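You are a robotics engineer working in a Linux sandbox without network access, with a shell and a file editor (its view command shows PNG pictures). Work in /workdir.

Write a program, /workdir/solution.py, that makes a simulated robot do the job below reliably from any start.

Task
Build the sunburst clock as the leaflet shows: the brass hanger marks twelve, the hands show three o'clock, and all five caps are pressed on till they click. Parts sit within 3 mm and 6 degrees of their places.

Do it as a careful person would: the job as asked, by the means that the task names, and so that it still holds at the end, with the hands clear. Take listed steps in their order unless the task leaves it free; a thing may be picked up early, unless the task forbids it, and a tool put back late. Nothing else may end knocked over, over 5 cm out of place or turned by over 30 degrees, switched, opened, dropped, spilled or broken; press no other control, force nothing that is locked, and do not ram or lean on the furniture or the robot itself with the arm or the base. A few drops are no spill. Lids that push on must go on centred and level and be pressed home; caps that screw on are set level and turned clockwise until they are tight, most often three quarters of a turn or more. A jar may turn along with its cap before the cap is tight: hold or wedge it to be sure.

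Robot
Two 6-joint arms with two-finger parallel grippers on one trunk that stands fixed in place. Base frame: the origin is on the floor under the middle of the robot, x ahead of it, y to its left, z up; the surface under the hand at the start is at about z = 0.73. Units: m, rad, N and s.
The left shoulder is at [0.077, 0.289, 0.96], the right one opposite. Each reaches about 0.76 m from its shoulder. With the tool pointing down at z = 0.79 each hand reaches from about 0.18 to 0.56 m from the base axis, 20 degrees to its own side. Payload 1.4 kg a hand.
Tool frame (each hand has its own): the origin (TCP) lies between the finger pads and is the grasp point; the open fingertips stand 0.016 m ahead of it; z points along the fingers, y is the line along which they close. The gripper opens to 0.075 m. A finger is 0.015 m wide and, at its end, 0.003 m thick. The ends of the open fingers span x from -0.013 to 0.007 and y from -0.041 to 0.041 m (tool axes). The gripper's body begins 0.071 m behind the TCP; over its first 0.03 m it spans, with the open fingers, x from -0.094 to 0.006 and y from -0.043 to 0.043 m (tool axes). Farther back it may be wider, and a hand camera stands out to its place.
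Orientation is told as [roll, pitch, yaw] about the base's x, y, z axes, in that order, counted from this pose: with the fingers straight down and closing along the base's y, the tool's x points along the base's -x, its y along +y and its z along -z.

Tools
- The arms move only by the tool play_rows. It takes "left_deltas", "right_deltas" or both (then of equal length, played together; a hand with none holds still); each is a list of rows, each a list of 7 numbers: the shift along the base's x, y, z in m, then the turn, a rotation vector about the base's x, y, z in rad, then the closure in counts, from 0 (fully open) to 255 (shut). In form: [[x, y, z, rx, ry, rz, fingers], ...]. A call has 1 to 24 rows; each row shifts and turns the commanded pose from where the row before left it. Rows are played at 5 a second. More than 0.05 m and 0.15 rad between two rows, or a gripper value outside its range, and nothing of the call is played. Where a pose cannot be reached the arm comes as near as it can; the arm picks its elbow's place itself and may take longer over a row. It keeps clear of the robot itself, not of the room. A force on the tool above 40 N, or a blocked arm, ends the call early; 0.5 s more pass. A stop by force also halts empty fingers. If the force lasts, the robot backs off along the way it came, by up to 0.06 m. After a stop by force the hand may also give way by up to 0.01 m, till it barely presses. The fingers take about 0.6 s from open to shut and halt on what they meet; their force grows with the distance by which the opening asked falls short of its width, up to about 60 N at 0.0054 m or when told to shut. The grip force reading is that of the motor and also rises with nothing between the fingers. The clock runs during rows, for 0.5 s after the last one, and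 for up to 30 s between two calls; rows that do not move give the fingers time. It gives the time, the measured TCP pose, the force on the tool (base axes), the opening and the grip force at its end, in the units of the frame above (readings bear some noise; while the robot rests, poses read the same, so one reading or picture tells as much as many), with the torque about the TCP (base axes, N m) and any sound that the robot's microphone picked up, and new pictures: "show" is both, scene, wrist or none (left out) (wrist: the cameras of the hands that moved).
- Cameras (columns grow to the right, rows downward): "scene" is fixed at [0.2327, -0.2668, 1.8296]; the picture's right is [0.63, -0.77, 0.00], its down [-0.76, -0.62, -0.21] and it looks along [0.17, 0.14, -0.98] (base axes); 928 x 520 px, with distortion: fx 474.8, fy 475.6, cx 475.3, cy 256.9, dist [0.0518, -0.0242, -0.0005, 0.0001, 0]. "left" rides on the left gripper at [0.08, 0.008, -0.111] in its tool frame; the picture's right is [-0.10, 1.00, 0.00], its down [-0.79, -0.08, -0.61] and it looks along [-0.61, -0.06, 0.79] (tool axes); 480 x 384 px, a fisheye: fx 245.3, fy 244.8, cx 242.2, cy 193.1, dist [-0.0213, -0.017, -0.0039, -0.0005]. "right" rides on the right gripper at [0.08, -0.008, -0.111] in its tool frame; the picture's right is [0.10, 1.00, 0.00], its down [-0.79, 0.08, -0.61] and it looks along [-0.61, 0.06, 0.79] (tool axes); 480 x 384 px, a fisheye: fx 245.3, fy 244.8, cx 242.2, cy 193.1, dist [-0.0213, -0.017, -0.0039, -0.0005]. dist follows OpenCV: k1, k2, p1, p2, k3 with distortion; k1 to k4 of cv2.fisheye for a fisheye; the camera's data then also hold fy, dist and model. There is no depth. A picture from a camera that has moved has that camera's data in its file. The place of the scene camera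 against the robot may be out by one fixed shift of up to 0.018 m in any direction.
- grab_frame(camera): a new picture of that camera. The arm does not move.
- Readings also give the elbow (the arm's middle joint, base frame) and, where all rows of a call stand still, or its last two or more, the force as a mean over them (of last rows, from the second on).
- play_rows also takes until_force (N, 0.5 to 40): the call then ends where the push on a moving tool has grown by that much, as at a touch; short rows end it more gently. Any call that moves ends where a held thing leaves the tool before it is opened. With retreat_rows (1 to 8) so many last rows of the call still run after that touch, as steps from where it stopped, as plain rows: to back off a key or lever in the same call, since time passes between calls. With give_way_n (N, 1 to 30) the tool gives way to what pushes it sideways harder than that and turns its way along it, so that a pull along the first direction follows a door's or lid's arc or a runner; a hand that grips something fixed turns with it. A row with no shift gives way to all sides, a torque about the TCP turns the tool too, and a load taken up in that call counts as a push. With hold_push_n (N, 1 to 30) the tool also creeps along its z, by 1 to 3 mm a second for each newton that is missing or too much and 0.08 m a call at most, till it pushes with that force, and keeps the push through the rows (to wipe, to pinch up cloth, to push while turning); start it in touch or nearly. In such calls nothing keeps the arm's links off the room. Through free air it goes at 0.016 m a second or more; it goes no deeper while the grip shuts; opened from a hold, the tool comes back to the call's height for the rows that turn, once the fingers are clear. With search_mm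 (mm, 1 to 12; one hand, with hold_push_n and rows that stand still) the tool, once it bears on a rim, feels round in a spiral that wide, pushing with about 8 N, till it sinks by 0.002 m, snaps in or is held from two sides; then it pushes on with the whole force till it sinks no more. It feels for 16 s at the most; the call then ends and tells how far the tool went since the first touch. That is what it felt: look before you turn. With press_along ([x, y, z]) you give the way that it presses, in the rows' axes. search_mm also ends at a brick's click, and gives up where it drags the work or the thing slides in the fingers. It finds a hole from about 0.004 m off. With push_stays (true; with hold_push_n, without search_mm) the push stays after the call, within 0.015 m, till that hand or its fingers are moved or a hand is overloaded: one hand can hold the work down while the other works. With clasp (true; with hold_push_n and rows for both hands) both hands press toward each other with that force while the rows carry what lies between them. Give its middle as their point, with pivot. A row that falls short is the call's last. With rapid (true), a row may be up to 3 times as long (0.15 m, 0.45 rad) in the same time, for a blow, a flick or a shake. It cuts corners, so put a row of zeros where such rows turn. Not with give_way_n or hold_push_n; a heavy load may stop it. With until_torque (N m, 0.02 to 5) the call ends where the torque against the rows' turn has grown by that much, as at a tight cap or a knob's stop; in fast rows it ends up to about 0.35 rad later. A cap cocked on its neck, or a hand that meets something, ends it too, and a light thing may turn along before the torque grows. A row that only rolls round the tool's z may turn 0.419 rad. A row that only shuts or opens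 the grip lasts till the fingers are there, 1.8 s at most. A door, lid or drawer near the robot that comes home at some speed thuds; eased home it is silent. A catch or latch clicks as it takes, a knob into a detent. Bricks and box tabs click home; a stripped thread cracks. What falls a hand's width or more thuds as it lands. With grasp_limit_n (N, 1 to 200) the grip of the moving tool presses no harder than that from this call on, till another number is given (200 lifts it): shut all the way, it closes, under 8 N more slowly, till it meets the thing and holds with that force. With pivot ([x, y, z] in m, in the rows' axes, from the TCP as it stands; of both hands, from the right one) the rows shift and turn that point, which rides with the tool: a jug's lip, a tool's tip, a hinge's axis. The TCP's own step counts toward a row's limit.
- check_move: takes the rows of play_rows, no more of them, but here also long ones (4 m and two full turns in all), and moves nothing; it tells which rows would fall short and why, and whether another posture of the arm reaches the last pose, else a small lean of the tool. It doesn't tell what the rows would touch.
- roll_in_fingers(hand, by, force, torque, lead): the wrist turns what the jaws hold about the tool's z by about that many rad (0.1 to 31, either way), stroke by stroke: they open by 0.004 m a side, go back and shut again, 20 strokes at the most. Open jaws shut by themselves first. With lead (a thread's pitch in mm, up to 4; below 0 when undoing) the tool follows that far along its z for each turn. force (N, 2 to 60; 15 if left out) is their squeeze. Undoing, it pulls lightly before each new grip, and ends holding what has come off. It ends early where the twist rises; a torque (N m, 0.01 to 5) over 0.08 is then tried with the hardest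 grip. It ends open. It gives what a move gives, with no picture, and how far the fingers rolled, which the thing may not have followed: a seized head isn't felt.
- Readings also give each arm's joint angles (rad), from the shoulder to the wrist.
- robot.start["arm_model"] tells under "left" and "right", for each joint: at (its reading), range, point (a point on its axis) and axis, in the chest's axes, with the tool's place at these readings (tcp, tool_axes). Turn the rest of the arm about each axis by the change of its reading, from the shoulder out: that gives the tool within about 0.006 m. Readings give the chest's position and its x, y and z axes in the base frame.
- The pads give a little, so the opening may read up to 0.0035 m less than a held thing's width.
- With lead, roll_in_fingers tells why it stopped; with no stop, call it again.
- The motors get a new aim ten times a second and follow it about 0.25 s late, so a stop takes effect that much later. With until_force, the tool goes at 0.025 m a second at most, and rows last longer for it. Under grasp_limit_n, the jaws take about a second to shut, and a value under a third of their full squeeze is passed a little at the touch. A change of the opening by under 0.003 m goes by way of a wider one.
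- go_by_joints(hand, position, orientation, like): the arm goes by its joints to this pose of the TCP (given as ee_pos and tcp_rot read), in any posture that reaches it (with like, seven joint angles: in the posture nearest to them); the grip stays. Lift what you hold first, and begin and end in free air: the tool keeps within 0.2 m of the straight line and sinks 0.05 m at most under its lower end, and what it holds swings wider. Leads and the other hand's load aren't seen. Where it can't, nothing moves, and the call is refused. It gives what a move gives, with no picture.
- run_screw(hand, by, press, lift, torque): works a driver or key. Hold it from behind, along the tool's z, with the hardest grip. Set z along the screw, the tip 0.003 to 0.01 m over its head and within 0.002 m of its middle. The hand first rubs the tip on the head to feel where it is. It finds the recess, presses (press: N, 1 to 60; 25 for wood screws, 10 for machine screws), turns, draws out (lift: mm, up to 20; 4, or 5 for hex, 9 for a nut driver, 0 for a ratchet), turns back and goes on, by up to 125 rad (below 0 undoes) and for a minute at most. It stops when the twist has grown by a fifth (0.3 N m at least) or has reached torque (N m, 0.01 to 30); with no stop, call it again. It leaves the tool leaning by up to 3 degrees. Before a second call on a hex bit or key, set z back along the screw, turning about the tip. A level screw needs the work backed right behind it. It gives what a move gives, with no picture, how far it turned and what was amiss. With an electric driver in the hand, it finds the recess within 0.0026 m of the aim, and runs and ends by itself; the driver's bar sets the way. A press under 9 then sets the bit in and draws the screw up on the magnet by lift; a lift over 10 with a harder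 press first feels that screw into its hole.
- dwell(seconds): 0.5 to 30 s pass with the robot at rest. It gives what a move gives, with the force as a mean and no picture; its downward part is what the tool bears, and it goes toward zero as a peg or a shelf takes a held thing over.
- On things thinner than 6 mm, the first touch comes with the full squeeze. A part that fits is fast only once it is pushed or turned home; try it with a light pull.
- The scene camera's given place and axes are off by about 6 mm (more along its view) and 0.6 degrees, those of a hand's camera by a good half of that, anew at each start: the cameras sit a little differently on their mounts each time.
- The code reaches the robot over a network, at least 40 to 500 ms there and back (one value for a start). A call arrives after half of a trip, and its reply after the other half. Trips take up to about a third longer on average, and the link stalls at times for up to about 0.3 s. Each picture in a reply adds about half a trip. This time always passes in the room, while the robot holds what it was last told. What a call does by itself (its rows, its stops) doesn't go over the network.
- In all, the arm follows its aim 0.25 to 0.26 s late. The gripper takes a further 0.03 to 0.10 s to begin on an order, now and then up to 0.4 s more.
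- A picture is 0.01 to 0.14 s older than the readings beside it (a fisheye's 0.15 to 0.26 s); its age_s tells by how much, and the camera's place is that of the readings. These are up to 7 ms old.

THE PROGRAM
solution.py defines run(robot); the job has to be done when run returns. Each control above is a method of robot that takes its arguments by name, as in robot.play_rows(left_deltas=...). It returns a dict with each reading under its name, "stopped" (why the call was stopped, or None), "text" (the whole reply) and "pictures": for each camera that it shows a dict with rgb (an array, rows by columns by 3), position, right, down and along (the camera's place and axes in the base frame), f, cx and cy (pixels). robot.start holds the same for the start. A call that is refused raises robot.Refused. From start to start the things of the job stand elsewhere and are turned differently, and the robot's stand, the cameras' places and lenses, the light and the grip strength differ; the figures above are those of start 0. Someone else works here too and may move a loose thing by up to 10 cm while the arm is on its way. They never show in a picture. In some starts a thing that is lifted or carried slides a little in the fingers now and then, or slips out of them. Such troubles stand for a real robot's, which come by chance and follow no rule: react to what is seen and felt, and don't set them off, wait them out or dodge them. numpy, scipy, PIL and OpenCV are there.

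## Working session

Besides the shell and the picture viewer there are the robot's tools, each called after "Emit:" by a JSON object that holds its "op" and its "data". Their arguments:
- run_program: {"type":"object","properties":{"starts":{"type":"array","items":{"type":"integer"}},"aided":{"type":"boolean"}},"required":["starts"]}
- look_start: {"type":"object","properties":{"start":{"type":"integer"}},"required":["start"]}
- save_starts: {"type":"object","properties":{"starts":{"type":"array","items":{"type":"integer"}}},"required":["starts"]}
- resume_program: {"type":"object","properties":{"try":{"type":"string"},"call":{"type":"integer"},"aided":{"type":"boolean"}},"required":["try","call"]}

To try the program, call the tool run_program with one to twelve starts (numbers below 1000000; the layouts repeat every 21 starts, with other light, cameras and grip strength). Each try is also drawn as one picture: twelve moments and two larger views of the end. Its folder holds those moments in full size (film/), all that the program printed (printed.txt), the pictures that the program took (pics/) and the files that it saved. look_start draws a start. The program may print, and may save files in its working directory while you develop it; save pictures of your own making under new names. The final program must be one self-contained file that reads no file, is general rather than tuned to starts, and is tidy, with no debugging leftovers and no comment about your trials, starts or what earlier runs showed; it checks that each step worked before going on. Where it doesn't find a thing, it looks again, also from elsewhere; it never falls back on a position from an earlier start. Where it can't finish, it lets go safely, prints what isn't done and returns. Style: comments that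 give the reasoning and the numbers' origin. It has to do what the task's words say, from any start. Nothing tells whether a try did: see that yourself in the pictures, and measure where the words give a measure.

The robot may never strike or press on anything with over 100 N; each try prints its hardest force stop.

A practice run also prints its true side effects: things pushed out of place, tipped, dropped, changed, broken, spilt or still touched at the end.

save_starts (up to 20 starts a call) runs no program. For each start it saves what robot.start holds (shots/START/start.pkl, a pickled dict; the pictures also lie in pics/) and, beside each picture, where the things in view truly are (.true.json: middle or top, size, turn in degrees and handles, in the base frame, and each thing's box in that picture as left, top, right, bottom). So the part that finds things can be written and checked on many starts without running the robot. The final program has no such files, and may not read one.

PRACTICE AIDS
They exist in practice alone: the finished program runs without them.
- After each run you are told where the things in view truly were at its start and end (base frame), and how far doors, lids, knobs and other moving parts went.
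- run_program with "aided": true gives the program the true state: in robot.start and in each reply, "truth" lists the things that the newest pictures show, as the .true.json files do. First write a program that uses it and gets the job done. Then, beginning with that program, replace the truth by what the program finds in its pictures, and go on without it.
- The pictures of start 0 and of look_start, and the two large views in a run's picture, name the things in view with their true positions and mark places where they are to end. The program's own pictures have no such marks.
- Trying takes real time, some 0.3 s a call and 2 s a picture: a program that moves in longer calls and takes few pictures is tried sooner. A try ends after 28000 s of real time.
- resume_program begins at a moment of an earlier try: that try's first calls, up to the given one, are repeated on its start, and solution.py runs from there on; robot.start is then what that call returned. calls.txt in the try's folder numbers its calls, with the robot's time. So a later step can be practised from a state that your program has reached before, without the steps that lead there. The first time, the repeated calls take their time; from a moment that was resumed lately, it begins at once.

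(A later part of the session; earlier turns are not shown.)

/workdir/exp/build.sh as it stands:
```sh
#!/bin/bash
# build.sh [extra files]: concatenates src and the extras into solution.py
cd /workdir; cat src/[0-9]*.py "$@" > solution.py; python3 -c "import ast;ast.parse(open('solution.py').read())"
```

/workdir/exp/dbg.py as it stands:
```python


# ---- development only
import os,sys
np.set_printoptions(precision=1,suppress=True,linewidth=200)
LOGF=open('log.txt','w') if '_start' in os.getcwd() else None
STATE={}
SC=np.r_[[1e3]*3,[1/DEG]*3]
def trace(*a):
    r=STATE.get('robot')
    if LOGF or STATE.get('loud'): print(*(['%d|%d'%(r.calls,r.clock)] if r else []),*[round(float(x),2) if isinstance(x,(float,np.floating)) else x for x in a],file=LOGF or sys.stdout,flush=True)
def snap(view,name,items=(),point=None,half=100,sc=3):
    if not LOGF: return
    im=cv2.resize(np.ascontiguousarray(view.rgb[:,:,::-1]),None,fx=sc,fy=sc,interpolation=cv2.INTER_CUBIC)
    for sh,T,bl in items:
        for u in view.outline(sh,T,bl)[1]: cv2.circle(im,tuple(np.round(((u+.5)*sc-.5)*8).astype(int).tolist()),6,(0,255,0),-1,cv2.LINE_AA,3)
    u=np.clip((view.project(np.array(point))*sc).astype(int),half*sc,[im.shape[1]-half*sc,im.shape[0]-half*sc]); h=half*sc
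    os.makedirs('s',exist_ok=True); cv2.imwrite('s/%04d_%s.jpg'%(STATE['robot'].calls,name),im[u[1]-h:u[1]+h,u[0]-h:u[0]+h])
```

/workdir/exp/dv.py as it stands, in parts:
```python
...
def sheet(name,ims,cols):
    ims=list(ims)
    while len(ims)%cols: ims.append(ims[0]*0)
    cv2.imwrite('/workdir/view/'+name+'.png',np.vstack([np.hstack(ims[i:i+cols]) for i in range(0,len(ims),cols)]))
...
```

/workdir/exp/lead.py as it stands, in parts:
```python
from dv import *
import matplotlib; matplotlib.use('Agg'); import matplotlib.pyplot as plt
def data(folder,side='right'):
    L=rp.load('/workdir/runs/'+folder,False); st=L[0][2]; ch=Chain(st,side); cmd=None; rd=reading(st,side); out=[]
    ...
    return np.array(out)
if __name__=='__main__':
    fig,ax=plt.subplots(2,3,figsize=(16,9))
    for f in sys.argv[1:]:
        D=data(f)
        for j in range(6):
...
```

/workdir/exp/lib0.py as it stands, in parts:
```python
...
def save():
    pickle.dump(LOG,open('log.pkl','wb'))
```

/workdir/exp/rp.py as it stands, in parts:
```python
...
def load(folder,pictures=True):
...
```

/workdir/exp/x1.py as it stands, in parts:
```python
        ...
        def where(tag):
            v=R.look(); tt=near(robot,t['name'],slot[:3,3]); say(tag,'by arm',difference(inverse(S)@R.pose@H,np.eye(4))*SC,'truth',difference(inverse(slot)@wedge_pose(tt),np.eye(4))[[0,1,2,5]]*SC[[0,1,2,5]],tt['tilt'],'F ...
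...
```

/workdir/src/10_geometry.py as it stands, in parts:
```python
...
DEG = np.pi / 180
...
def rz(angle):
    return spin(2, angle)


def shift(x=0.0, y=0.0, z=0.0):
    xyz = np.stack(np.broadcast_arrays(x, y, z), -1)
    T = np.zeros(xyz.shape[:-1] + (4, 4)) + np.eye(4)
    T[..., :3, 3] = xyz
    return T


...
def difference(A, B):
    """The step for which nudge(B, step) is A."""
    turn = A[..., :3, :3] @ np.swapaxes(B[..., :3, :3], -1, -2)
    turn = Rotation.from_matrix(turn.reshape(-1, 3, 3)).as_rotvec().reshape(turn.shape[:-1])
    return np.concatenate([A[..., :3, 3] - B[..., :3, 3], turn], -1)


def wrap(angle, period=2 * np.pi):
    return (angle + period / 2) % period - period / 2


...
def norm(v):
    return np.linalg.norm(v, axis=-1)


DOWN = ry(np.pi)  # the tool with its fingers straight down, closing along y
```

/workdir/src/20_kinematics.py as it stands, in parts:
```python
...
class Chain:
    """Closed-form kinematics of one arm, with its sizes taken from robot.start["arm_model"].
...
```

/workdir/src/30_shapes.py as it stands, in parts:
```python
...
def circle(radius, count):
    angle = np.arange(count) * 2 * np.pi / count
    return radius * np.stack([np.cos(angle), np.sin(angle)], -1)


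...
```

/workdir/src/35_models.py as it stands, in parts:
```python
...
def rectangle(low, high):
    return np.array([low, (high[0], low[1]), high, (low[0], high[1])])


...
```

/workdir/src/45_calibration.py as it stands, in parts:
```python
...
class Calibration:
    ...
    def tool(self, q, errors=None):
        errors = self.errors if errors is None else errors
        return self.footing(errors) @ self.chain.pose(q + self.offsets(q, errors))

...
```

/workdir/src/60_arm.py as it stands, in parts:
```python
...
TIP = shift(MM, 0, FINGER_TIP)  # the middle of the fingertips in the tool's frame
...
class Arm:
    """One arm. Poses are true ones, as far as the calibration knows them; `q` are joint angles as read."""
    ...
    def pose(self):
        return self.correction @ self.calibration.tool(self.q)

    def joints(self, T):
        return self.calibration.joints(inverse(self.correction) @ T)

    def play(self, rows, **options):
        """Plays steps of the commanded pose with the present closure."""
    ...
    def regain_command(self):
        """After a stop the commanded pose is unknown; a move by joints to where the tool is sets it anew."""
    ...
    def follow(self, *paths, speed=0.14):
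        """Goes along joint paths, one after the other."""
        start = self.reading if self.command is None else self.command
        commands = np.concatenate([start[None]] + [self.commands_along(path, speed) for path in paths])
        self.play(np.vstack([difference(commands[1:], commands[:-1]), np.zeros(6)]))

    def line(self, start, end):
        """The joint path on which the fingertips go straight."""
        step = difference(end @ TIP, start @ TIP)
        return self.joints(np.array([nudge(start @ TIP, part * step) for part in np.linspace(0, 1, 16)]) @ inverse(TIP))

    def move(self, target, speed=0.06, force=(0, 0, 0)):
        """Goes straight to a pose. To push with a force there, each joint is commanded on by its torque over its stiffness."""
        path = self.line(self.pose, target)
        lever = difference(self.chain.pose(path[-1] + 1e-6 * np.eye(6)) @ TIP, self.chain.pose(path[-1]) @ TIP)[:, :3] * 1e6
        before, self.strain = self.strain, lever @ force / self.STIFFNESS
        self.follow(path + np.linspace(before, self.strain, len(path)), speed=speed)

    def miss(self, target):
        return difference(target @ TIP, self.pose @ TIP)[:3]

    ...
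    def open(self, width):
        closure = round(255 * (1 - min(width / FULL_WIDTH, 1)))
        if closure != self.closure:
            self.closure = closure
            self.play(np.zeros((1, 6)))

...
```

```bash
cd /workdir; cat >> exp/dv.py <<'E'
def plot(series,xr,yr,title='',size=(480,360),lines=False,gx=None,gy=None):
    im=np.full((size[1],size[0],3),255,np.uint8); cols=[(200,0,0),(0,0,220),(0,150,0),(200,0,200),(0,160,200),(90,90,90),(200,160,0),(0,0,0)]
    P=lambda x,y:(int((x-xr[0])/(xr[1]-xr[0])*size[0]),int((yr[1]-y)/(yr[1]-yr[0])*size[1]))
    for x in gx if gx is not None else np.linspace(*xr,9): cv2.line(im,P(x,yr[0]),P(x,yr[1]),(220,220,220)); cv2.putText(im,'%.3g'%x,(P(x,0)[0]+2,size[1]-4),0,.35,(0,0,0))
    for y in gy if gy is not None else np.linspace(*yr,9): cv2.line(im,P(xr[0],y),P(xr[1],y),(220,220,220)); cv2.putText(im,'%.3g'%y,(2,P(0,y)[1]-2),0,.35,(0,0,0))
    for k,(X,Y) in enumerate(series):
        pts=[P(x,y) for x,y in zip(X,np.clip(Y,*yr))]
        for p in pts: cv2.circle(im,p,2,cols[k%8],-1)
        if lines: cv2.polylines(im,[np.array(pts)],False,cols[k%8])
    cv2.putText(im,title,(50,14),0,.5,(0,0,0)); cv2.rectangle(im,(0,0),(size[0]-1,size[1]-1),(0,0,0)); return im
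E
python3 - <<'E'
s=open('/workdir/exp/lead.py').read()
s=s.replace("import matplotlib; matplotlib.use('Agg'); import matplotlib.pyplot as plt\n","")
s=s[:s.index("if __name__")]+'''if __name__=='__main__':
    Ds=[data(f) for f in sys.argv[1:]]
    sheet('m',[plot([(np.arcsinh(D[:,7+j]/DEG/.1),D[:,13+j]/DEG) for D in Ds],(-8,8),(-1.6,1.6),'joint %d lead vs asinh(move/.1deg)'%j) for j in range(6)],3)
'''
open('/workdir/exp/lead.py','w').write(s)
E
cd exp; OMP_NUM_THREADS=1 python3 lead.py 013_start3 2>&1 | tail -3
```

```text
(no output)
```

View /workdir/view/m.png

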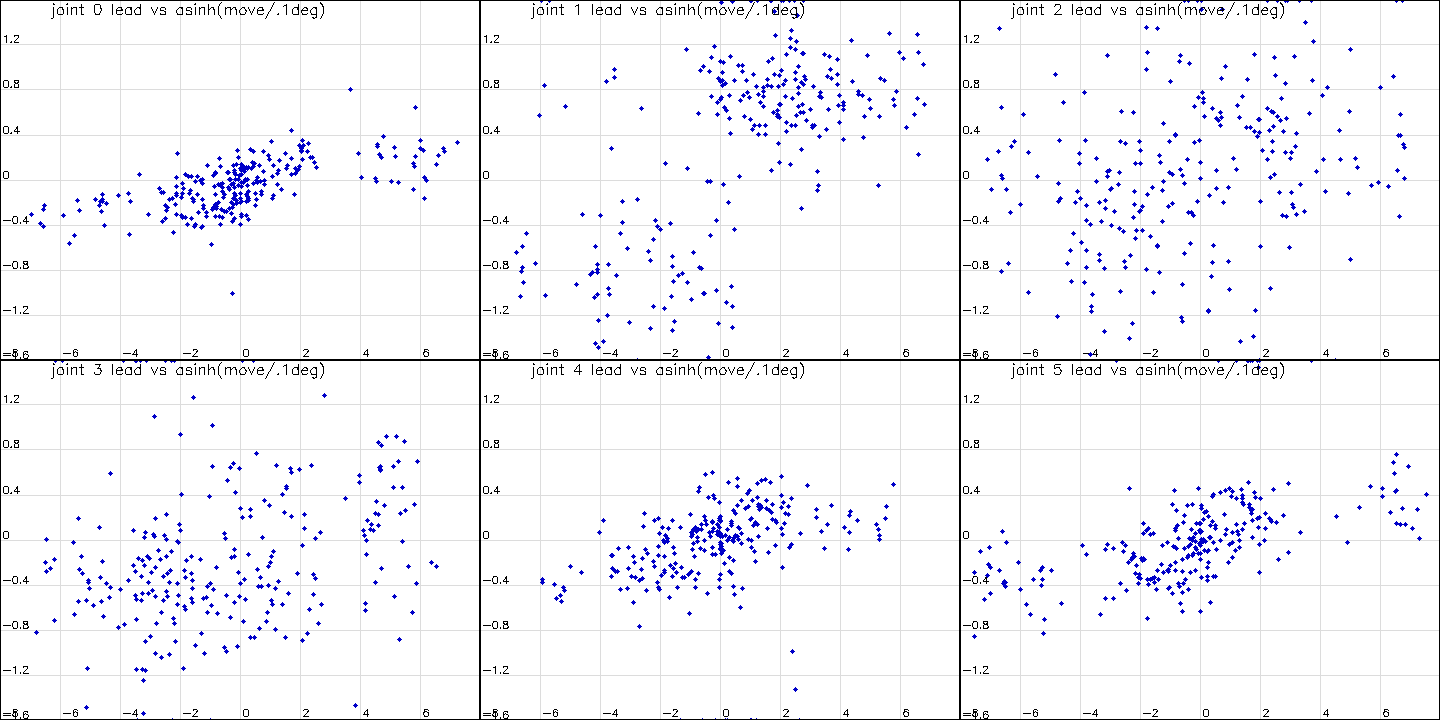

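```bash
cd /workdir/exp; cat > l2.py <<'E'
from lead import *
D=data(sys.argv[1]); n=D[:,0].max()
ims=[]
for j in range(6):
    up=D[:,7+j]>.1*DEG; dn=D[:,7+j]<-.1*DEG; st=~up&~dn
    ims.append(plot([(D[m,0],D[m,13+j]/DEG) for m in (up,dn,st)],(0,n),(-2,2),'joint %d'%j,size=(700,280)))
sheet('m',ims,2)
L=rp.load('/workdir/runs/'+sys.argv[1],False)
print([(i,n if n=='go_by_joints' else r['stopped'][:50]) for i,(n,k,r) in enumerate(L) if isinstance(r,dict) and (n=='go_by_joints' or r.get('stopped'))])
print(L[60][2]['text'])
E
OMP_NUM_THREADS=1 python3 l2.py 013_start3
```

```text
[(1, 'go_by_joints'), (2, 'go_by_joints'), (112, 'stopped in row 5 (right hand): the held thing left'), (115, 'go_by_joints'), (139, 'stopped in row 1 (right hand): the held thing left'), (142, 'go_by_joints'), (197, 'stopped in row 1 (right hand): the held thing left'), (200, 'go_by_joints'), (288, 'stopped in row 11 (right hand): the arm was blocke'), (291, 'go_by_joints'), (300, 'stopped in row 5 (right hand): the arm was blocked'), (303, 'go_by_joints'), (312, 'stopped in row 5 (right hand): the arm was blocked'), (315, 'go_by_joints'), (334, 'stopped in row 5 (right hand): the arm was blocked'), (337, 'go_by_joints'), (344, 'stopped in row 11 (right hand): the arm was blocke'), (347, 'go_by_joints'), (356, 'stopped in row 5 (right hand): the arm was blocked'), (359, 'go_by_joints'), (367, 'stopped in row 5 (right hand): the arm was blocked'), (370, 'go_by_joints'), (377, 'stopped in row 11 (right hand): the arm was blocke'), (380, 'go_by_joints'), (388, 'stopped in row 5 (right hand): the arm was blocked'), (391, 'go_by_joints'), (399, 'stopped in row 11 (right hand): the arm was blocke'), (402, 'go_by_joints')]
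clock: 127.8
left_ee_pos: [0.2891, 0.4562, 0.9297]
left_tcp_rot: [-0.017, 0.054, 0.587]
left_ft_force: [-1.8, -2.6, -0.8]
left_torque: [0.07, 0.01, 0.07]
left_width: 0.0751
left_grasp_force: 0.2
left_joint angles: [-0.604, 0.257, 0.0, 1.747, 1.192, 1.555, -0.017]
left_elbow: [0.1319, 0.349, 1.2149]
right_ee_pos: [0.4594, -0.2665, 0.8058]
right_tcp_rot: [-0.023, -0.017, 1.536]
right_ft_force: [-2.5, 0.1, 1.8]
right_torque: [0.04, 0.03, -0.08]
right_width: 0.0429
right_grasp_force: 16.3
right_joint angles: [0.185, 0.658, 0.0, 1.66, 0.799, 1.559, -1.351]
right_elbow: [0.2381, -0.267, 1.169]
right joints allow a turn about the tool's z of: [3.491, -0.524]
chest position: [0.0, -0.0, 0.96]
chest axes: [[1.0, 0.0, 0.0], [0.0, 1.0, 0.0], [0.0, 0.0, 1.0]]
```

View /workdir/view/m.png

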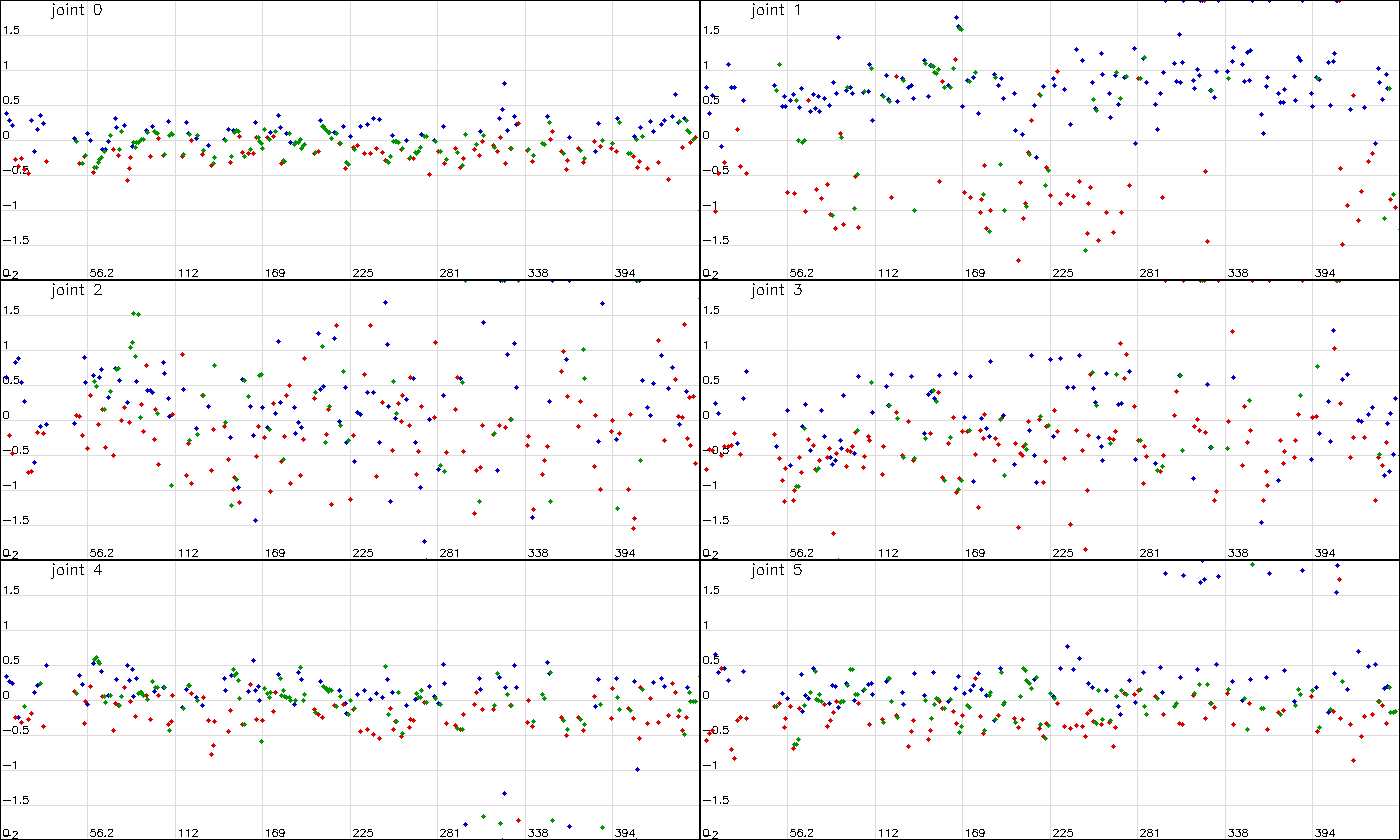

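```bash
cd /workdir/exp; cat > l3.py <<'E'
from lead import *
D=data(sys.argv[1]); D=D[D[:,0]<280]
L=rp.load('/workdir/runs/'+sys.argv[1],False); ch=Chain(L[0][2],'right')
T=[];J=[]
for d in D:
    r=L[int(d[0])][2]; q=d[1:7]
    jac=difference(ch.pose(q+1e-6*np.eye(6)),ch.pose(q))*1e6
    T.append(-jac@np.r_[r['right_ft_force'],r['right_torque']]); J.append(np.array(r['right_joint angles'])[[0,1,3,4,5,6]])
T=np.array(T);J=np.array(J)
for j in range(6):
    s=np.sign(np.corrcoef(J[:,j],D[:,1+j])[0,1]); e=(s*J[:,j]-D[:,1+j])/DEG; print(j,s,e.mean(),e.std())
ims=[]
for j in range(6):
    up=D[:,7+j]>.1*DEG; dn=D[:,7+j]<-.1*DEG; st=~up&~dn; h=[1,2.4,2.4,.6,.3,.3][j]
    ims.append(plot([(D[m,13+j]/DEG,T[m,j]) for m in (up,dn,st)],(-2,2),(-h,h),'joint %d torque vs lead'%j))
sheet('m',ims,3)
E
OMP_NUM_THREADS=1 python3 l3.py 013_start3
```

```text
0 1.0 -0.0018616584454178638 0.03548686337653501
1 1.0 0.027910689192210545 0.06736208321024549
2 1.0 13.700464119873631 0.11831679571442905
3 1.0 -13.731557673537248 0.09388559827772028
4 1.0 89.99784871588977 0.05172821043117385
5 1.0 -0.0044744331168697 0.04750876404757752
```

View /workdir/view/m.png

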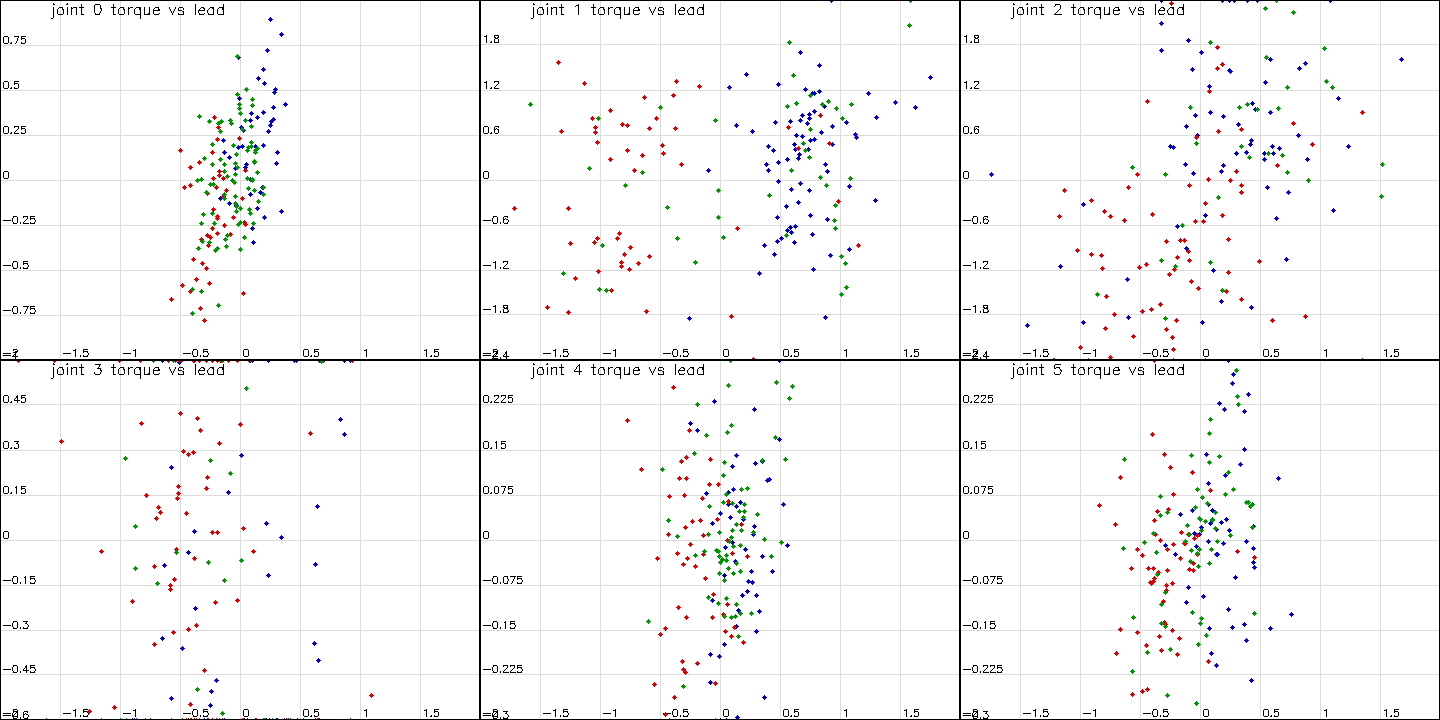

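```bash
cd /workdir/exp; cat > l4.py <<'E'
from lead import *
D=data(sys.argv[1]); D=D[D[:,0]<280]
L=rp.load('/workdir/runs/'+sys.argv[1],False); ch=Chain(L[0][2],'right')
ok=(abs(D[:,8:11])>.1*DEG).all(1)
R=(D[:,13:19]-np.sign(D[:,7:13])*Arm.STICTION)/DEG
print(ok.sum(), np.corrcoef(R[ok].T), R[ok].mean(0), R[ok].std(0))
for d in D[(D[:,0]>=47)&(D[:,0]<100)]:
    i=int(d[0]); rows=np.array(L[i][1]['right_deltas']); q=d[1:7]
    print(i,len(rows),'moved',d[7:11]/DEG,'dcmd',d[19:23]/DEG,'lead',d[13:17]/DEG,'cart',difference(ch.pose(q+d[13:19]),ch.pose(q))[:3]*1e3)
ims=[]
for j in (1,2,3):
    up=D[:,7+j]>.1*DEG; dn=D[:,7+j]<-.1*DEG; st=~up&~dn
    ims.append(plot([(D[m,1+j]/DEG,D[m,13+j]/DEG) for m in (up,dn,st)],(D[:,1+j].min()/DEG,D[:,1+j].max()/DEG),(-2,2),'joint %d lead vs angle'%j))
sheet('m',ims,3)
E
OMP_NUM_THREADS=1 python3 l4.py 013_start3
```

```text
112 [[ 1.    0.07 -0.01 -0.14  0.12  0.29]
 [ 0.07  1.   -0.39  0.32 -0.15 -0.03]
 [-0.01 -0.39  1.   -0.74 -0.02  0.03]
 [-0.14  0.32 -0.74  1.   -0.08  0.  ]
 [ 0.12 -0.15 -0.02 -0.08  1.    0.15]
 [ 0.29 -0.03  0.03  0.    0.15  1.  ]] [-0.06  0.04  0.02 -0.1  -0.01 -0.01] [0.2  0.51 0.65 0.44 0.27 0.31]
48 24 moved [ 23.56  17.97  15.27 -32.71] dcmd [ 23.76  19.1   15.5  -33.57] lead [ 0.02  0.79 -0.05 -0.2 ] cart [-1.25  0.03 -3.93]
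49 1 moved [ 0.05  0.08 -0.12  0.17] dcmd [0. 0. 0. 0.] lead [-0.03  0.71  0.07 -0.37] cart [-1.25 -0.17 -3.93]
51 10 moved [-0.6  -0.03 -0.11 -0.23] dcmd [-0.91  0.35 -0.13 -0.41] lead [-0.34  1.08  0.05 -0.55] cart [-2.39 -2.47 -5.7 ]
53 5 moved [-0.06  1.17 -0.43 -0.98] dcmd [-0.05  0.57 -0.7  -1.29] lead [-0.33  0.48 -0.22 -0.86] cart [ 2.61 -3.31 -1.72]
54 4 moved [-0.1   1.03  0.24 -1.18] dcmd [-0.01  1.18  1.35 -1.48] lead [-0.24  0.63  0.9  -1.16] cart [-3.77  0.44 -6.33]
55 2 moved [-0.02  0.14  0.36 -0.46] dcmd [0. 0. 0. 0.] lead [-0.22  0.48  0.53 -0.7 ] cart [-2.87 -0.56 -4.23]
56 5 moved [ 0.34 -2.96 -0.97  3.95] dcmd [ 0.65 -4.2  -1.9   4.79] lead [ 0.09 -0.76 -0.4   0.14] cart [ 4.67 -0.39  5.4 ]
58 18 moved [ 24.76  10.05 -23.83  15.48] dcmd [ 24.67  11.37 -23.09  14.7 ] lead [-0.    0.56  0.34 -0.65] cart [-0.76 -0.77 -4.92]
60 5 moved [-0.46  0.2   0.47 -1.28] dcmd [-0.92  0.3   0.76 -1.78] lead [-0.46  0.65  0.64 -1.15] cart [ 0.07 -4.95 -6.39]
61 2 moved [-0.07 -0.23  0.08 -0.15] dcmd [-0.   -1.66 -0.    0.  ] lead [-0.4  -0.77  0.56 -1.  ] cart [ 3.69 -3.95  3.43]
62 2 moved [ 0.    0.09  0.08 -0.05] dcmd [-0.    1.43  0.   -0.  ] lead [-0.4   0.56  0.48 -0.95] cart [ 0.41 -4.63 -5.14]
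63 2 moved [-0.07 -0.04 -0.23 -0.01] dcmd [ 0.   -0.62 -0.78 -0.  ] lead [-0.32 -0.01 -0.07 -0.94] cart [ 5.23 -3.06  0.77]
64 5 moved [-0.05  1.1   0.54 -1.57] dcmd [-0.    1.58  1.22 -1.16] lead [-0.28  0.46  0.6  -0.53] cart [-2.47 -3.99 -4.97]
65 5 moved [-0.04  1.46  0.74 -2.37] dcmd [-0.01  1.74  0.86 -2.58] lead [-0.26  0.74  0.72 -0.75] cart [-3.81 -3.65 -7.24]
66 2 moved [ 0.3   0.01 -0.18  0.14] dcmd [ 0.42 -0.77 -0.74  0.79] lead [-0.13 -0.04  0.16 -0.1 ] cart [-0.25 -1.16 -0.27]
67 1 moved [ 0.03 -0.03  0.    0.03] dcmd [0. 0. 0. 0.] lead [-0.16 -0.01  0.15 -0.13] cart [-0.25 -1.36 -0.47]
68 6 moved [ 0.14 -2.97 -1.92  5.07] dcmd [ 0.16 -3.98 -2.47  5.43] lead [-0.13 -1.02 -0.4   0.22] cart [ 4.01 -0.09  8.37]
70 18 moved [  9.82 -20.8   44.88 -31.49] dcmd [  9.93 -19.21  45.59 -32.  ] lead [-0.03  0.57  0.32 -0.28] cart [-2.85 -1.4  -3.08]
71 1 moved [-0.09  0.17 -0.09  0.15] dcmd [0. 0. 0. 0.] lead [ 0.06  0.4   0.41 -0.43] cart [-2.55 -0.8  -2.68]
73 4 moved [-0.4   0.69 -0.25 -0.23] dcmd [-0.61  0.94 -1.17 -0.17] lead [-0.14  0.66 -0.51 -0.36] cart [ 2.71  2.05 -1.4 ]
74 4 moved [ 0.39  1.74  0.19 -1.57] dcmd [ 0.83  1.53  1.44 -1.92] lead [ 0.3   0.45  0.74 -0.71] cart [-4.65  0.1  -3.65]
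75 2 moved [ 0.12 -0.5   0.01  0.01] dcmd [ 0.   -1.66  0.   -0.  ] lead [ 0.19 -0.71  0.73 -0.72] cart [-0.13 -0.08  0.96]
76 2 moved [-0.42  0.33 -0.01 -0.03] dcmd [-0.83  1.66  0.    0.  ] lead [-0.22  0.62  0.73 -0.69] cart [-4.45 -2.38 -4.3 ]
77 2 moved [-0.09  0.22  0.17 -0.11] dcmd [0. 0. 0. 0.] lead [-0.13  0.4   0.56 -0.58] cart [-3.05 -1.38 -3.  ]
78 5 moved [ 0.05 -3.73 -1.57  5.02] dcmd [ 0.29 -4.97 -2.15  5.73] lead [ 0.12 -0.84 -0.01  0.13] cart [1.9  1.08 3.41]
80 19 moved [  9.02  32.35 -60.47  35.28] dcmd [  9.11  33.77 -60.28  34.91] lead [ 0.21  0.59  0.18 -0.23] cart [-1.81  0.16 -4.89]
82 2 moved [-0.11 -0.54  1.06 -1.35] dcmd [-0.89 -1.76  1.12 -1.66] lead [-0.57 -0.63  0.24 -0.54] cart [ 4.96 -4.07  3.88]
83 2 moved [-0.16  0.54 -0.76 -0.13] dcmd [ 0.    1.66 -1.04 -0.  ] lead [-0.41  0.49 -0.04 -0.41] cart [ 2.24 -3.28 -3.3 ]
84 2 moved [-0.15 -0.11 -0.04  0.13] dcmd [ 0.   -1.66  1.04  0.  ] lead [-0.26 -1.07  1.04 -0.54] cart [ 0.19 -2.21  3.6 ]
85 2 moved [ 0.19  0.02 -0.07  0.1 ] dcmd [0.36 0.   0.   0.  ] lead [-0.09 -1.09  1.11 -0.64] cart [-0.01 -2.13  3.74]
86 5 moved [-0.06  0.35  0.08 -0.11] dcmd [-0.01  2.26  0.49 -1.09] lead [-0.03  0.83  1.52 -1.62] cart [ -3.62  -2.5  -12.16]
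87 2 moved [ 0.08 -0.22  0.08  0.13] dcmd [ 0.01 -2.3  -0.53  1.17] lead [-0.1  -1.26  0.91 -0.57] cart [0.3  0.11 5.38]
88 5 moved [-0.07  0.37  0.89 -1.27] dcmd [-0.01  2.3   0.53 -1.17] lead [-0.04  0.67  0.55 -0.47] cart [-2.22 -2.6  -6.86]
89 5 moved [-0.02  0.66  0.   -0.47] dcmd [-0.01  1.45  0.97 -2.41] lead [-0.03  1.47  1.51 -2.42] cart [ -2.69  -2.1  -16.83]
90 2 moved [ 0.06 -0.13 -0.06  0.34] dcmd [ 0.08 -1.5  -1.53  2.46] lead [-0.01  0.1   0.04 -0.3 ] cart [ 0.82  0.03 -0.88]
91 1 moved [-0.01  0.07 -0.18  0.11] dcmd [0. 0. 0. 0.] lead [ 0.01  0.03  0.22 -0.41] cart [ 0.42 -0.07 -1.08]
92 6 moved [ 0.02 -2.11 -2.66  4.76] dcmd [ 0.02 -3.34 -3.04  5.52] lead [ 0.01 -1.21 -0.16  0.35] cart [2.03 0.99 9.57]
94 15 moved [ 35.44   7.41  -2.37 -12.36] dcmd [ 35.58   9.33  -1.43 -13.37] lead [ 0.14  0.71  0.78 -0.66] cart [-2.86 -3.41 -8.65]
95 1 moved [ 0.04 -0.03  0.36 -0.23] dcmd [0. 0. 0. 0.] lead [ 0.1   0.74  0.42 -0.43] cart [-2.26 -2.51 -7.45]
97 4 moved [-0.59  0.44  0.3  -0.91] dcmd [-0.92  0.44  0.31 -0.93] lead [-0.23  0.74  0.43 -0.45] cart [-0.83 -3.44 -7.53]
98 4 moved [ 0.27  0.77  0.33 -1.06] dcmd [ 0.7   0.69  0.3  -0.99] lead [ 0.19  0.67  0.39 -0.38] cart [-2.44 -2.53 -6.7 ]
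99 2 moved [ 0.07 -0.01 -0.37  0.24] dcmd [-0.   -1.66 -1.04  0.14] lead [ 0.13 -0.98 -0.28 -0.48] cart [2.47 6.66 8.93]
```

```bash
cd /workdir; cat > exp/x4.py <<'E'


SUBSETS = np.array(list(product((0, 1), repeat=6)))[1:]
def send(arm, qs):
    c = np.concatenate([arm.command[None], arm.chain.pose(np.array(qs))])
    arm.play(np.vstack([difference(c[1:], c[:-1]), np.zeros(6)]))
def stepA(arm, target, S): arm.move(target, 0.03)
def stepB(arm, target, S, ramp=1):
    E = S.setdefault('E', np.array([-arm.STICTION, arm.STICTION]))
    q = arm.q; m = arm.chain.joints(arm.reading); W = np.r_[[1e3]*3, [1/DEG]*3]
    J = (difference(arm.calibration.tool(q + 1e-6*np.eye(6)) @ TIP, arm.pose @ TIP) * 1e6 * W).T
    err = difference(target @ TIP, arm.pose @ TIP) * W
    dq = np.linalg.pinv(J * SUBSETS[:, None]) @ err
    cost = norm(dq @ J.T - err)**2 + SUBSETS @ (0.1*DEG*norm(J.T))**2
    dq = dq[cost.argmin()] * SUBSETS[cost.argmin()]; s = np.sign(dq)
    c = np.where(s == 0, m + E.mean(0), q + dq + s*arm.BACKLASH + np.where(s > 0, E[1], E[0]))
    c0 = np.where(s == 0, c, m + np.where(s > 0, E[1], E[0]) - s*.15*DEG)
    send(arm, [c] if ramp == 1 else np.linspace(c0, c, ramp))
    e = q + dq - arm.q
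    stuck = abs(arm.chain.joints(arm.reading) - m) < .05*DEG
    e = np.where(stuck, s*np.maximum(abs(e), .15*DEG), .7*e) * (s != 0)
    E[0] += e*np.where(s < 0, 1, .4); E[1] += e*np.where(s > 0, 1, .4)
def stepB3(arm, target, S): stepB(arm, target, S, 4)
def stepC(arm, target, S):
    b = S.setdefault('b', np.zeros(6)); t = arm.joints(target)
    send(arm, [t + b + a*arm.STICTION for a in (2, -1.7, 1.4, -1.15, .9, -.7, .4, 0)])
    b += .8*(t - arm.q)
def run(robot):
    arm = Arm(robot, 'right'); arm.regain_command(); rng = np.random.default_rng(1); out = []
    for n in range(10):
        hour = rng.integers(12); p = np.array([.463, -.19]) + .08*np.array([np.cos(hour*np.pi/6), -np.sin(hour*np.pi/6)])
        target = shift(*p, .87) @ rz(wrap(-hour*np.pi/6 - .25, np.pi) + .25) @ DOWN
        for k, step in enumerate((stepA, stepB, stepB3, stepC)):
            away = shift(*rng.normal(size=2)*.03, .03) @ target
            arm.follow(np.linspace(arm.q, arm.joints(away), 30), speed=.2); arm.move(shift(z=.005) @ target, .12); S = {}; ms = [arm.miss(target)]
            for _ in range(5):
                step(arm, target, S); ms.append(arm.miss(target))
            out.append(ms)
    out = np.array(out).reshape(10, 4, 6, 3)*1e3; np.save('miss.npy', out)
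    print(np.sqrt((out[..., :2]**2).sum(-1).mean(0)))
E
exp/build.sh exp/dbg.py exp/x4.py exp/rec.py
```

```text
(no output)
```

Emit:
{"op": "run_program", "data": {"starts": [3,4], "aided": true}}

```text
start 3: the program ran to its end; ended at 628 s after 291 calls; force stops 0; side effects: none; picture: runs/014_start3/film.png
truly, at the start (base frame, m): padauk clock wedge middle [0.289, -0.23, 0.742], turned 25.0 degrees; maple clock wedge middle [0.277, -0.373, 0.737], turned 87.0 degrees; walnut clock wedge middle [0.305, -0.015, 0.743], turned -21.0 degrees; padauk clock wedge middle [0.501, -0.416, 0.746], turned -87.0 degrees; maple clock wedge middle [0.544, 0.092, 0.746], turned -63.0 degrees; walnut clock wedge middle [0.394, -0.65, 0.737], turned -153.0 degrees; padauk clock wedge middle [0.286, 0.096, 0.737], turned 96.0 degrees; maple clock wedge middle [0.483, -0.536, 0.746], turned 180.0 degrees; walnut clock wedge middle [0.451, 0.089, 0.746], turned -73.0 degrees; padauk clock wedge middle [0.381, -0.397, 0.746], turned -116.0 degrees; maple clock wedge middle [0.433, 0.227, 0.741], turned -180.0 degrees; walnut clock wedge middle [0.53, -0.615, 0.737], turned -16.0 degrees; clock rosette middle [0.655, -0.302, 0.735], turned -68.0 degrees; short hour hand middle [0.565, -0.418, 0.75], turned -90.0 degrees; long minute hand middle [0.597, -0.518, 0.75], turned -90.0 degrees; brass clock cap middle [0.407, -0.039, 0.745], turned 124.0 degrees
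truly, at the end (base frame, m): padauk clock wedge middle [0.289, -0.23, 0.742], turned 25.0 degrees; maple clock wedge middle [0.277, -0.373, 0.737], turned 87.0 degrees; walnut clock wedge middle [0.305, -0.015, 0.743], turned -21.0 degrees; padauk clock wedge middle [0.501, -0.416, 0.746], turned -87.0 degrees; maple clock wedge middle [0.544, 0.092, 0.746], turned -63.0 degrees; walnut clock wedge middle [0.394, -0.65, 0.737], turned -153.0 degrees; padauk clock wedge middle [0.286, 0.096, 0.737], turned 96.0 degrees; maple clock wedge middle [0.483, -0.536, 0.746], turned 180.0 degrees; walnut clock wedge middle [0.451, 0.089, 0.746], turned -73.0 degrees; padauk clock wedge middle [0.381, -0.397, 0.746], turned -116.0 degrees; maple clock wedge middle [0.433, 0.227, 0.741], turned -180.0 degrees; walnut clock wedge middle [0.53, -0.615, 0.737], turned -16.0 degrees; clock rosette middle [0.655, -0.302, 0.735], turned -68.0 degrees; short hour hand middle [0.565, -0.418, 0.75], turned -90.0 degrees; long minute hand middle [0.597, -0.518, 0.75], turned -90.0 degrees; brass clock cap middle [0.407, -0.039, 0.745], turned 124.0 degrees
[[ 34.7  44.5  56.4  71.   76.1  79.6]
 [ 56.2  58.6  47.6  53.6  88.  146.7]
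 [114.9 115.1 117.3 122.1 119.  178.5]
 [ 66.4  67.1  44.8  92.4 168.1 163.7]]
cpu 2

start 4: the program ran to its end; ended at 627 s after 290 calls; force stops 0; side effects: none; picture: runs/014_start4/film.png
truly, at the start (base frame, m): padauk clock wedge middle [0.648, 0.117, 0.742], turned 146.0 degrees; maple clock wedge middle [0.409, -0.458, 0.746], turned -125.0 degrees; walnut clock wedge middle [0.667, -0.033, 0.737], turned 89.0 degrees; padauk clock wedge middle [0.676, -0.478, 0.737], turned -49.0 degrees; maple clock wedge middle [0.464, -0.014, 0.746], turned -15.0 degrees; walnut clock wedge middle [0.273, -0.527, 0.737], turned 59.0 degrees; padauk clock wedge middle [0.317, 0.068, 0.746], turned 17.0 degrees; maple clock wedge middle [0.267, -0.358, 0.737], turned -79.0 degrees; walnut clock wedge middle [0.297, 0.208, 0.74], turned -64.0 degrees; padauk clock wedge middle [0.415, -0.627, 0.742], turned 69.0 degrees; maple clock wedge middle [0.483, 0.072, 0.746], turned 0.0 degrees; walnut clock wedge middle [0.483, -0.368, 0.746], turned 180.0 degrees; clock rosette middle [0.65, -0.145, 0.735], turned -172.0 degrees; short hour hand middle [0.565, -0.418, 0.75], turned -90.0 degrees; long minute hand middle [0.597, -0.518, 0.75], turned -90.0 degrees; brass clock cap middle [0.379, 0.223, 0.736], turned 131.0 degrees
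truly, at the end (base frame, m): padauk clock wedge middle [0.648, 0.117, 0.742], turned 146.0 degrees; maple clock wedge middle [0.409, -0.458, 0.746], turned -125.0 degrees; walnut clock wedge middle [0.667, -0.033, 0.737], turned 89.0 degrees; padauk clock wedge middle [0.676, -0.478, 0.737], turned -49.0 degrees; maple clock wedge middle [0.464, -0.014, 0.746], turned -15.0 degrees; walnut clock wedge middle [0.273, -0.527, 0.737], turned 59.0 degrees; padauk clock wedge middle [0.317, 0.068, 0.746], turned 17.0 degrees; maple clock wedge middle [0.267, -0.358, 0.737], turned -79.0 degrees; walnut clock wedge middle [0.297, 0.208, 0.74], turned -64.0 degrees; padauk clock wedge middle [0.415, -0.627, 0.742], turned 69.0 degrees; maple clock wedge middle [0.483, 0.072, 0.746], turned 0.0 degrees; walnut clock wedge middle [0.483, -0.368, 0.746], turned 180.0 degrees; clock rosette middle [0.65, -0.145, 0.735], turned -172.0 degrees; short hour hand middle [0.565, -0.418, 0.75], turned -90.0 degrees; long minute hand middle [0.597, -0.518, 0.75], turned -90.0 degrees; brass clock cap middle [0.379, 0.223, 0.736], turned 131.0 degrees
[[ 44.4  63.3  70.1  70.1  70.1  70.3]
 [111.8 129.  130.4 138.3 148.2 175.4]
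 [134.6 137.4 137.  140.1 142.9 171.8]
 [122.9 122.8 123.1 138.5 196.1 200.1]]
cpu 2
```

```bash
cd /workdir/exp; cat > tx.py <<'E'
import rp,sys,re,collections
L=rp.load('/workdir/runs/'+sys.argv[1],False); C=collections.OrderedDict()
for i,(n,k,r) in enumerate(L[1:],1):
    t=r if isinstance(r,str) else r['text']
    for l in t.split('\n'):
        if re.match(r'(clock|left_|right_|chest|truth)',l) or 'allow a turn' in l: continue
        C.setdefault(re.sub(r'-?[\d.]+','#',l)[:200],[]).append((i,l,isinstance(r,dict) and bool(r.get('stopped'))))
for k,v in C.items(): print(len(v),[x[0] for x in v[:8]],v[0][2],v[0][1][:300])
E
python3 tx.py 014_start3; echo; python3 tx.py 013_start3; python3 -c "
import rp; L=rp.load('/workdir/runs/014_start3',False); print([k for k in L[5][2]])"
```

```text
12 [142, 170, 255, 256, 257, 258, 261, 262] False right hand out of reach, approached as far as the arm can: row 10 (row 10: joint 4 at its end (1 is at the shoulder); short by 0.005 m and 0.087 rad)
13 [168, 169, 253, 254, 270, 277, 278, 279] False right hand out of reach, approached as far as the arm can: row 6 (row 6: the arm would meet the robot's body; short by 0.032 m and 0.0 rad)
2 [286, 287] False right hand out of reach, approached as far as the arm can: row 5 (row 5: joint 4, 6 at its end (1 is at the shoulder); short by 0.004 m and 0.052 rad)
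1 [291] False right hand out of reach, approached as far as the arm can: row 5 (row 5: the arm would meet the other arm; short by 0.039 m and 0.122 rad)

110 [5, 7, 9, 11, 13, 15, 17, 19] False taken
3 [112, 139, 197] True stopped in row 5 (right hand): the held thing left the tool; the commanded pose is now the measured one
128 [288, 289, 290, 291, 293, 294, 296, 297] True stops so far: 1
10 [288, 300, 312, 334, 344, 356, 367, 377] True stopped in row 11 (right hand): the arm was blocked (hand on something outside); the commanded pose is now the measured one
['stopped', 'text', 'clock', 'left_ee_pos', 'left_tcp_rot', 'left_ft_force', 'left_torque', 'left_width', 'left_grasp_force', 'left_joint angles', 'left_elbow', 'right_ee_pos', 'right_tcp_rot', 'right_ft_force', 'right_torque', 'right_width', 'right_grasp_force', 'right_joint angles', 'right_elbow', "right joints allow a turn about the tool's z of", 'chest position', 'chest axes', 'truth', 'pictures']
```

```bash
cd /workdir; python3 - <<'E'
import numpy as np
np.set_printoptions(precision=1,suppress=True,linewidth=200)
for s in (3,4):
    m=np.load(f'runs/014_start{s}/miss.npy')
    for n in range(5): print(s,n,*[np.linalg.norm(m[n,k,:,:2],axis=-1) for k in range(4)])
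    for n in range(5): print(' z ',*[m[n,k,:,2] for k in range(4)])
E
```

```text
3 0 [0.7 2.7 1.7 0.4 0.5 0. ] [2.2 0.9 0.7 0.7 2.1 0.2] [2.1 1.4 1.2 2.1 0.2 0.2] [0.7 2.3 0.5 1.  0.2 0.9]
3 1 [0.7 0.6 1.1 1.8 0.8 1.7] [1.  2.2 2.2 0.3 0.5 0.3] [2.2 1.4 0.5 0.3 1.  0.5] [1.1 0.5 1.1 0.5 2.6 1.6]
3 2 [0.8 0.3 0.5 1.7 0.3 1.5] [1.5 1.2 1.4 1.2 1.7 2.6] [1.5 1.2 0.1 0.3 0.3 0.3] [2.1 1.2 0.8 0.7 1.4 1.5]
3 3 [1.1 0.4 0.5 0.8 0.7 0.3] [1.7 0.6 0.8 0.7 0.4 1. ] [1.8 1.5 0.4 0.5 0.4 0.4] [2.6 2.  0.5 1.  0.9 1.2]
3 4 [1.9 1.2 1.1 0.8 1.  0.4] [1.8 0.8 1.  0.7 0.4 0.4] [2.5 1.4 1.5 1.9 2.  4.4] [1.8 3.5 0.7 2.  0.8 1. ]
 z  [-4.5  2.7  1.  -0.2  0.4  0.7] [-5.3 -0.4 -0.3 -0.3 -0.2 -0.5] [-5.4 -0.4 -0.5  0.4 -0.1 -0. ] [-3.8  2.1 -0.3 -0.9  0.3 -0.1]
 z  [-4.   1.  -0.9  0.4  0.7 -0.4] [-5.   1.9  1.  -0.5 -0.2 -1. ] [-5.8  0.6 -1.2 -0.7  0.4  0.2] [-4.9 -0.6  0.4  1.2 -0.8  0.2]
 z  [-4.9 -0.8 -0.6  1.2  0.1  0.2] [-3.5  0.   0.5  0.6 -1.2  1.6] [-4.  -1.   0.4  0.3  0.3  0.3] [-3.5  0.1  0.9  0.9  0.6 -1.5]
 z  [-5.   0.1 -0.6 -0.  -0.   0.2] [-4.6  1.3  0.7  0.7  0.  -0.5] [-5.2 -1.9  1.2 -1.5  0.4  0.4] [-5.9 -0.7 -0.7  1.1 -0.7  1. ]
 z  [-4.5 -1.5  0.1  0.9  0.3 -0.6] [-3.4 -1.1 -0.1  0.5  0.4  0.4] [-3.5 -0.6  0.2  0.1  0.8 -3.2] [-6.6  3.9  0.6 -4.5 -0.8  0.4]
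4 0 [0.9 1.9 1.1 0.4 1.1 2.1] [1.9 1.7 1.4 1.1 1.1 0.5] [0.9 0.6 0.4 0.2 0.7 1. ] [0.5 1.8 0.6 1.6 2.4 0.6]
4 1 [1.4 1.6 0.7 0.6 0.4 0.5] [0.7 2.2 0.2 0.1 0.2 0.2] [2.4 1.  0.8 0.7 0.2 0.3] [1.1 2.1 2.1 2.2 0.4 0.7]
4 2 [1.3 0.9 0.9 0.8 0.2 0.8] [1.4 1.7 1.7 1.2 0.8 1.3] [1.2 0.7 0.2 0.5 0.8 0.6] [1.  1.3 0.9 0.8 0.7 0.8]
4 3 [1.4 1.3 1.6 1.1 1.1 0.4] [1.4 2.5 0.1 0.3 0.1 0.2] [1.  1.2 0.5 0.5 0.6 2.1] [3.1 1.8 1.  0.3 0.5 0.9]
4 4 [1.  0.4 0.7 1.1 0.1 0.2] [0.5 1.3 0.5 0.9 0.5 0.6] [1.5 1.4 0.7 0.1 0.2 0.3] [1.4 1.8 0.6 0.1 0.6 0.7]
 z  [-4.4  1.8 -0.1  0.1  0.8 -1. ] [-3.5 -0.1 -0.1 -0.1 -0.5 -0.3] [-3.8 -1.5  2.3  2.  -0.3  0.4] [-4.1  0.9  1.1 -0.4  1.5 -0.7]
 z  [-3.8  1.8 -0.3  0.7  1.1  0.3] [-4.2  0.5  0.6  1.1  1.   0.1] [-3.   1.9  1.2 -0.4 -0.4 -0.5] [-3.3  1.2 -0.1  1.8  0.4 -1.2]
 z  [-4.1  0.9 -0.6 -0.4  1.6 -0.9] [-3.9  1.3  1.2 -0.5 -0.5  0.7] [-3.5  1.6  1.4 -0.9  0.7  0.5] [-2.1  2.6  1.1  0.3 -0.4 -0.2]
 z  [-3.1  2.9  2.3  0.6 -0.1 -0. ] [-4.4  1.6  0.   0.2  0.1  0.2] [-4.9 -0.5 -0.4 -0.1 -0.2  0.6] [-2.6  1.7  1.2  0.2  0.5  0.2]
 z  [-3.   2.6  2.9  0.9  1.5  1.5] [-3.2 -1.5  0.5 -0.6 -0.1  0.3] [-3.6 -1.8  0.   0.1  0.1  0.3] [-3.9  3.1  1.9 -0.1 -1.9  0.9]
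```

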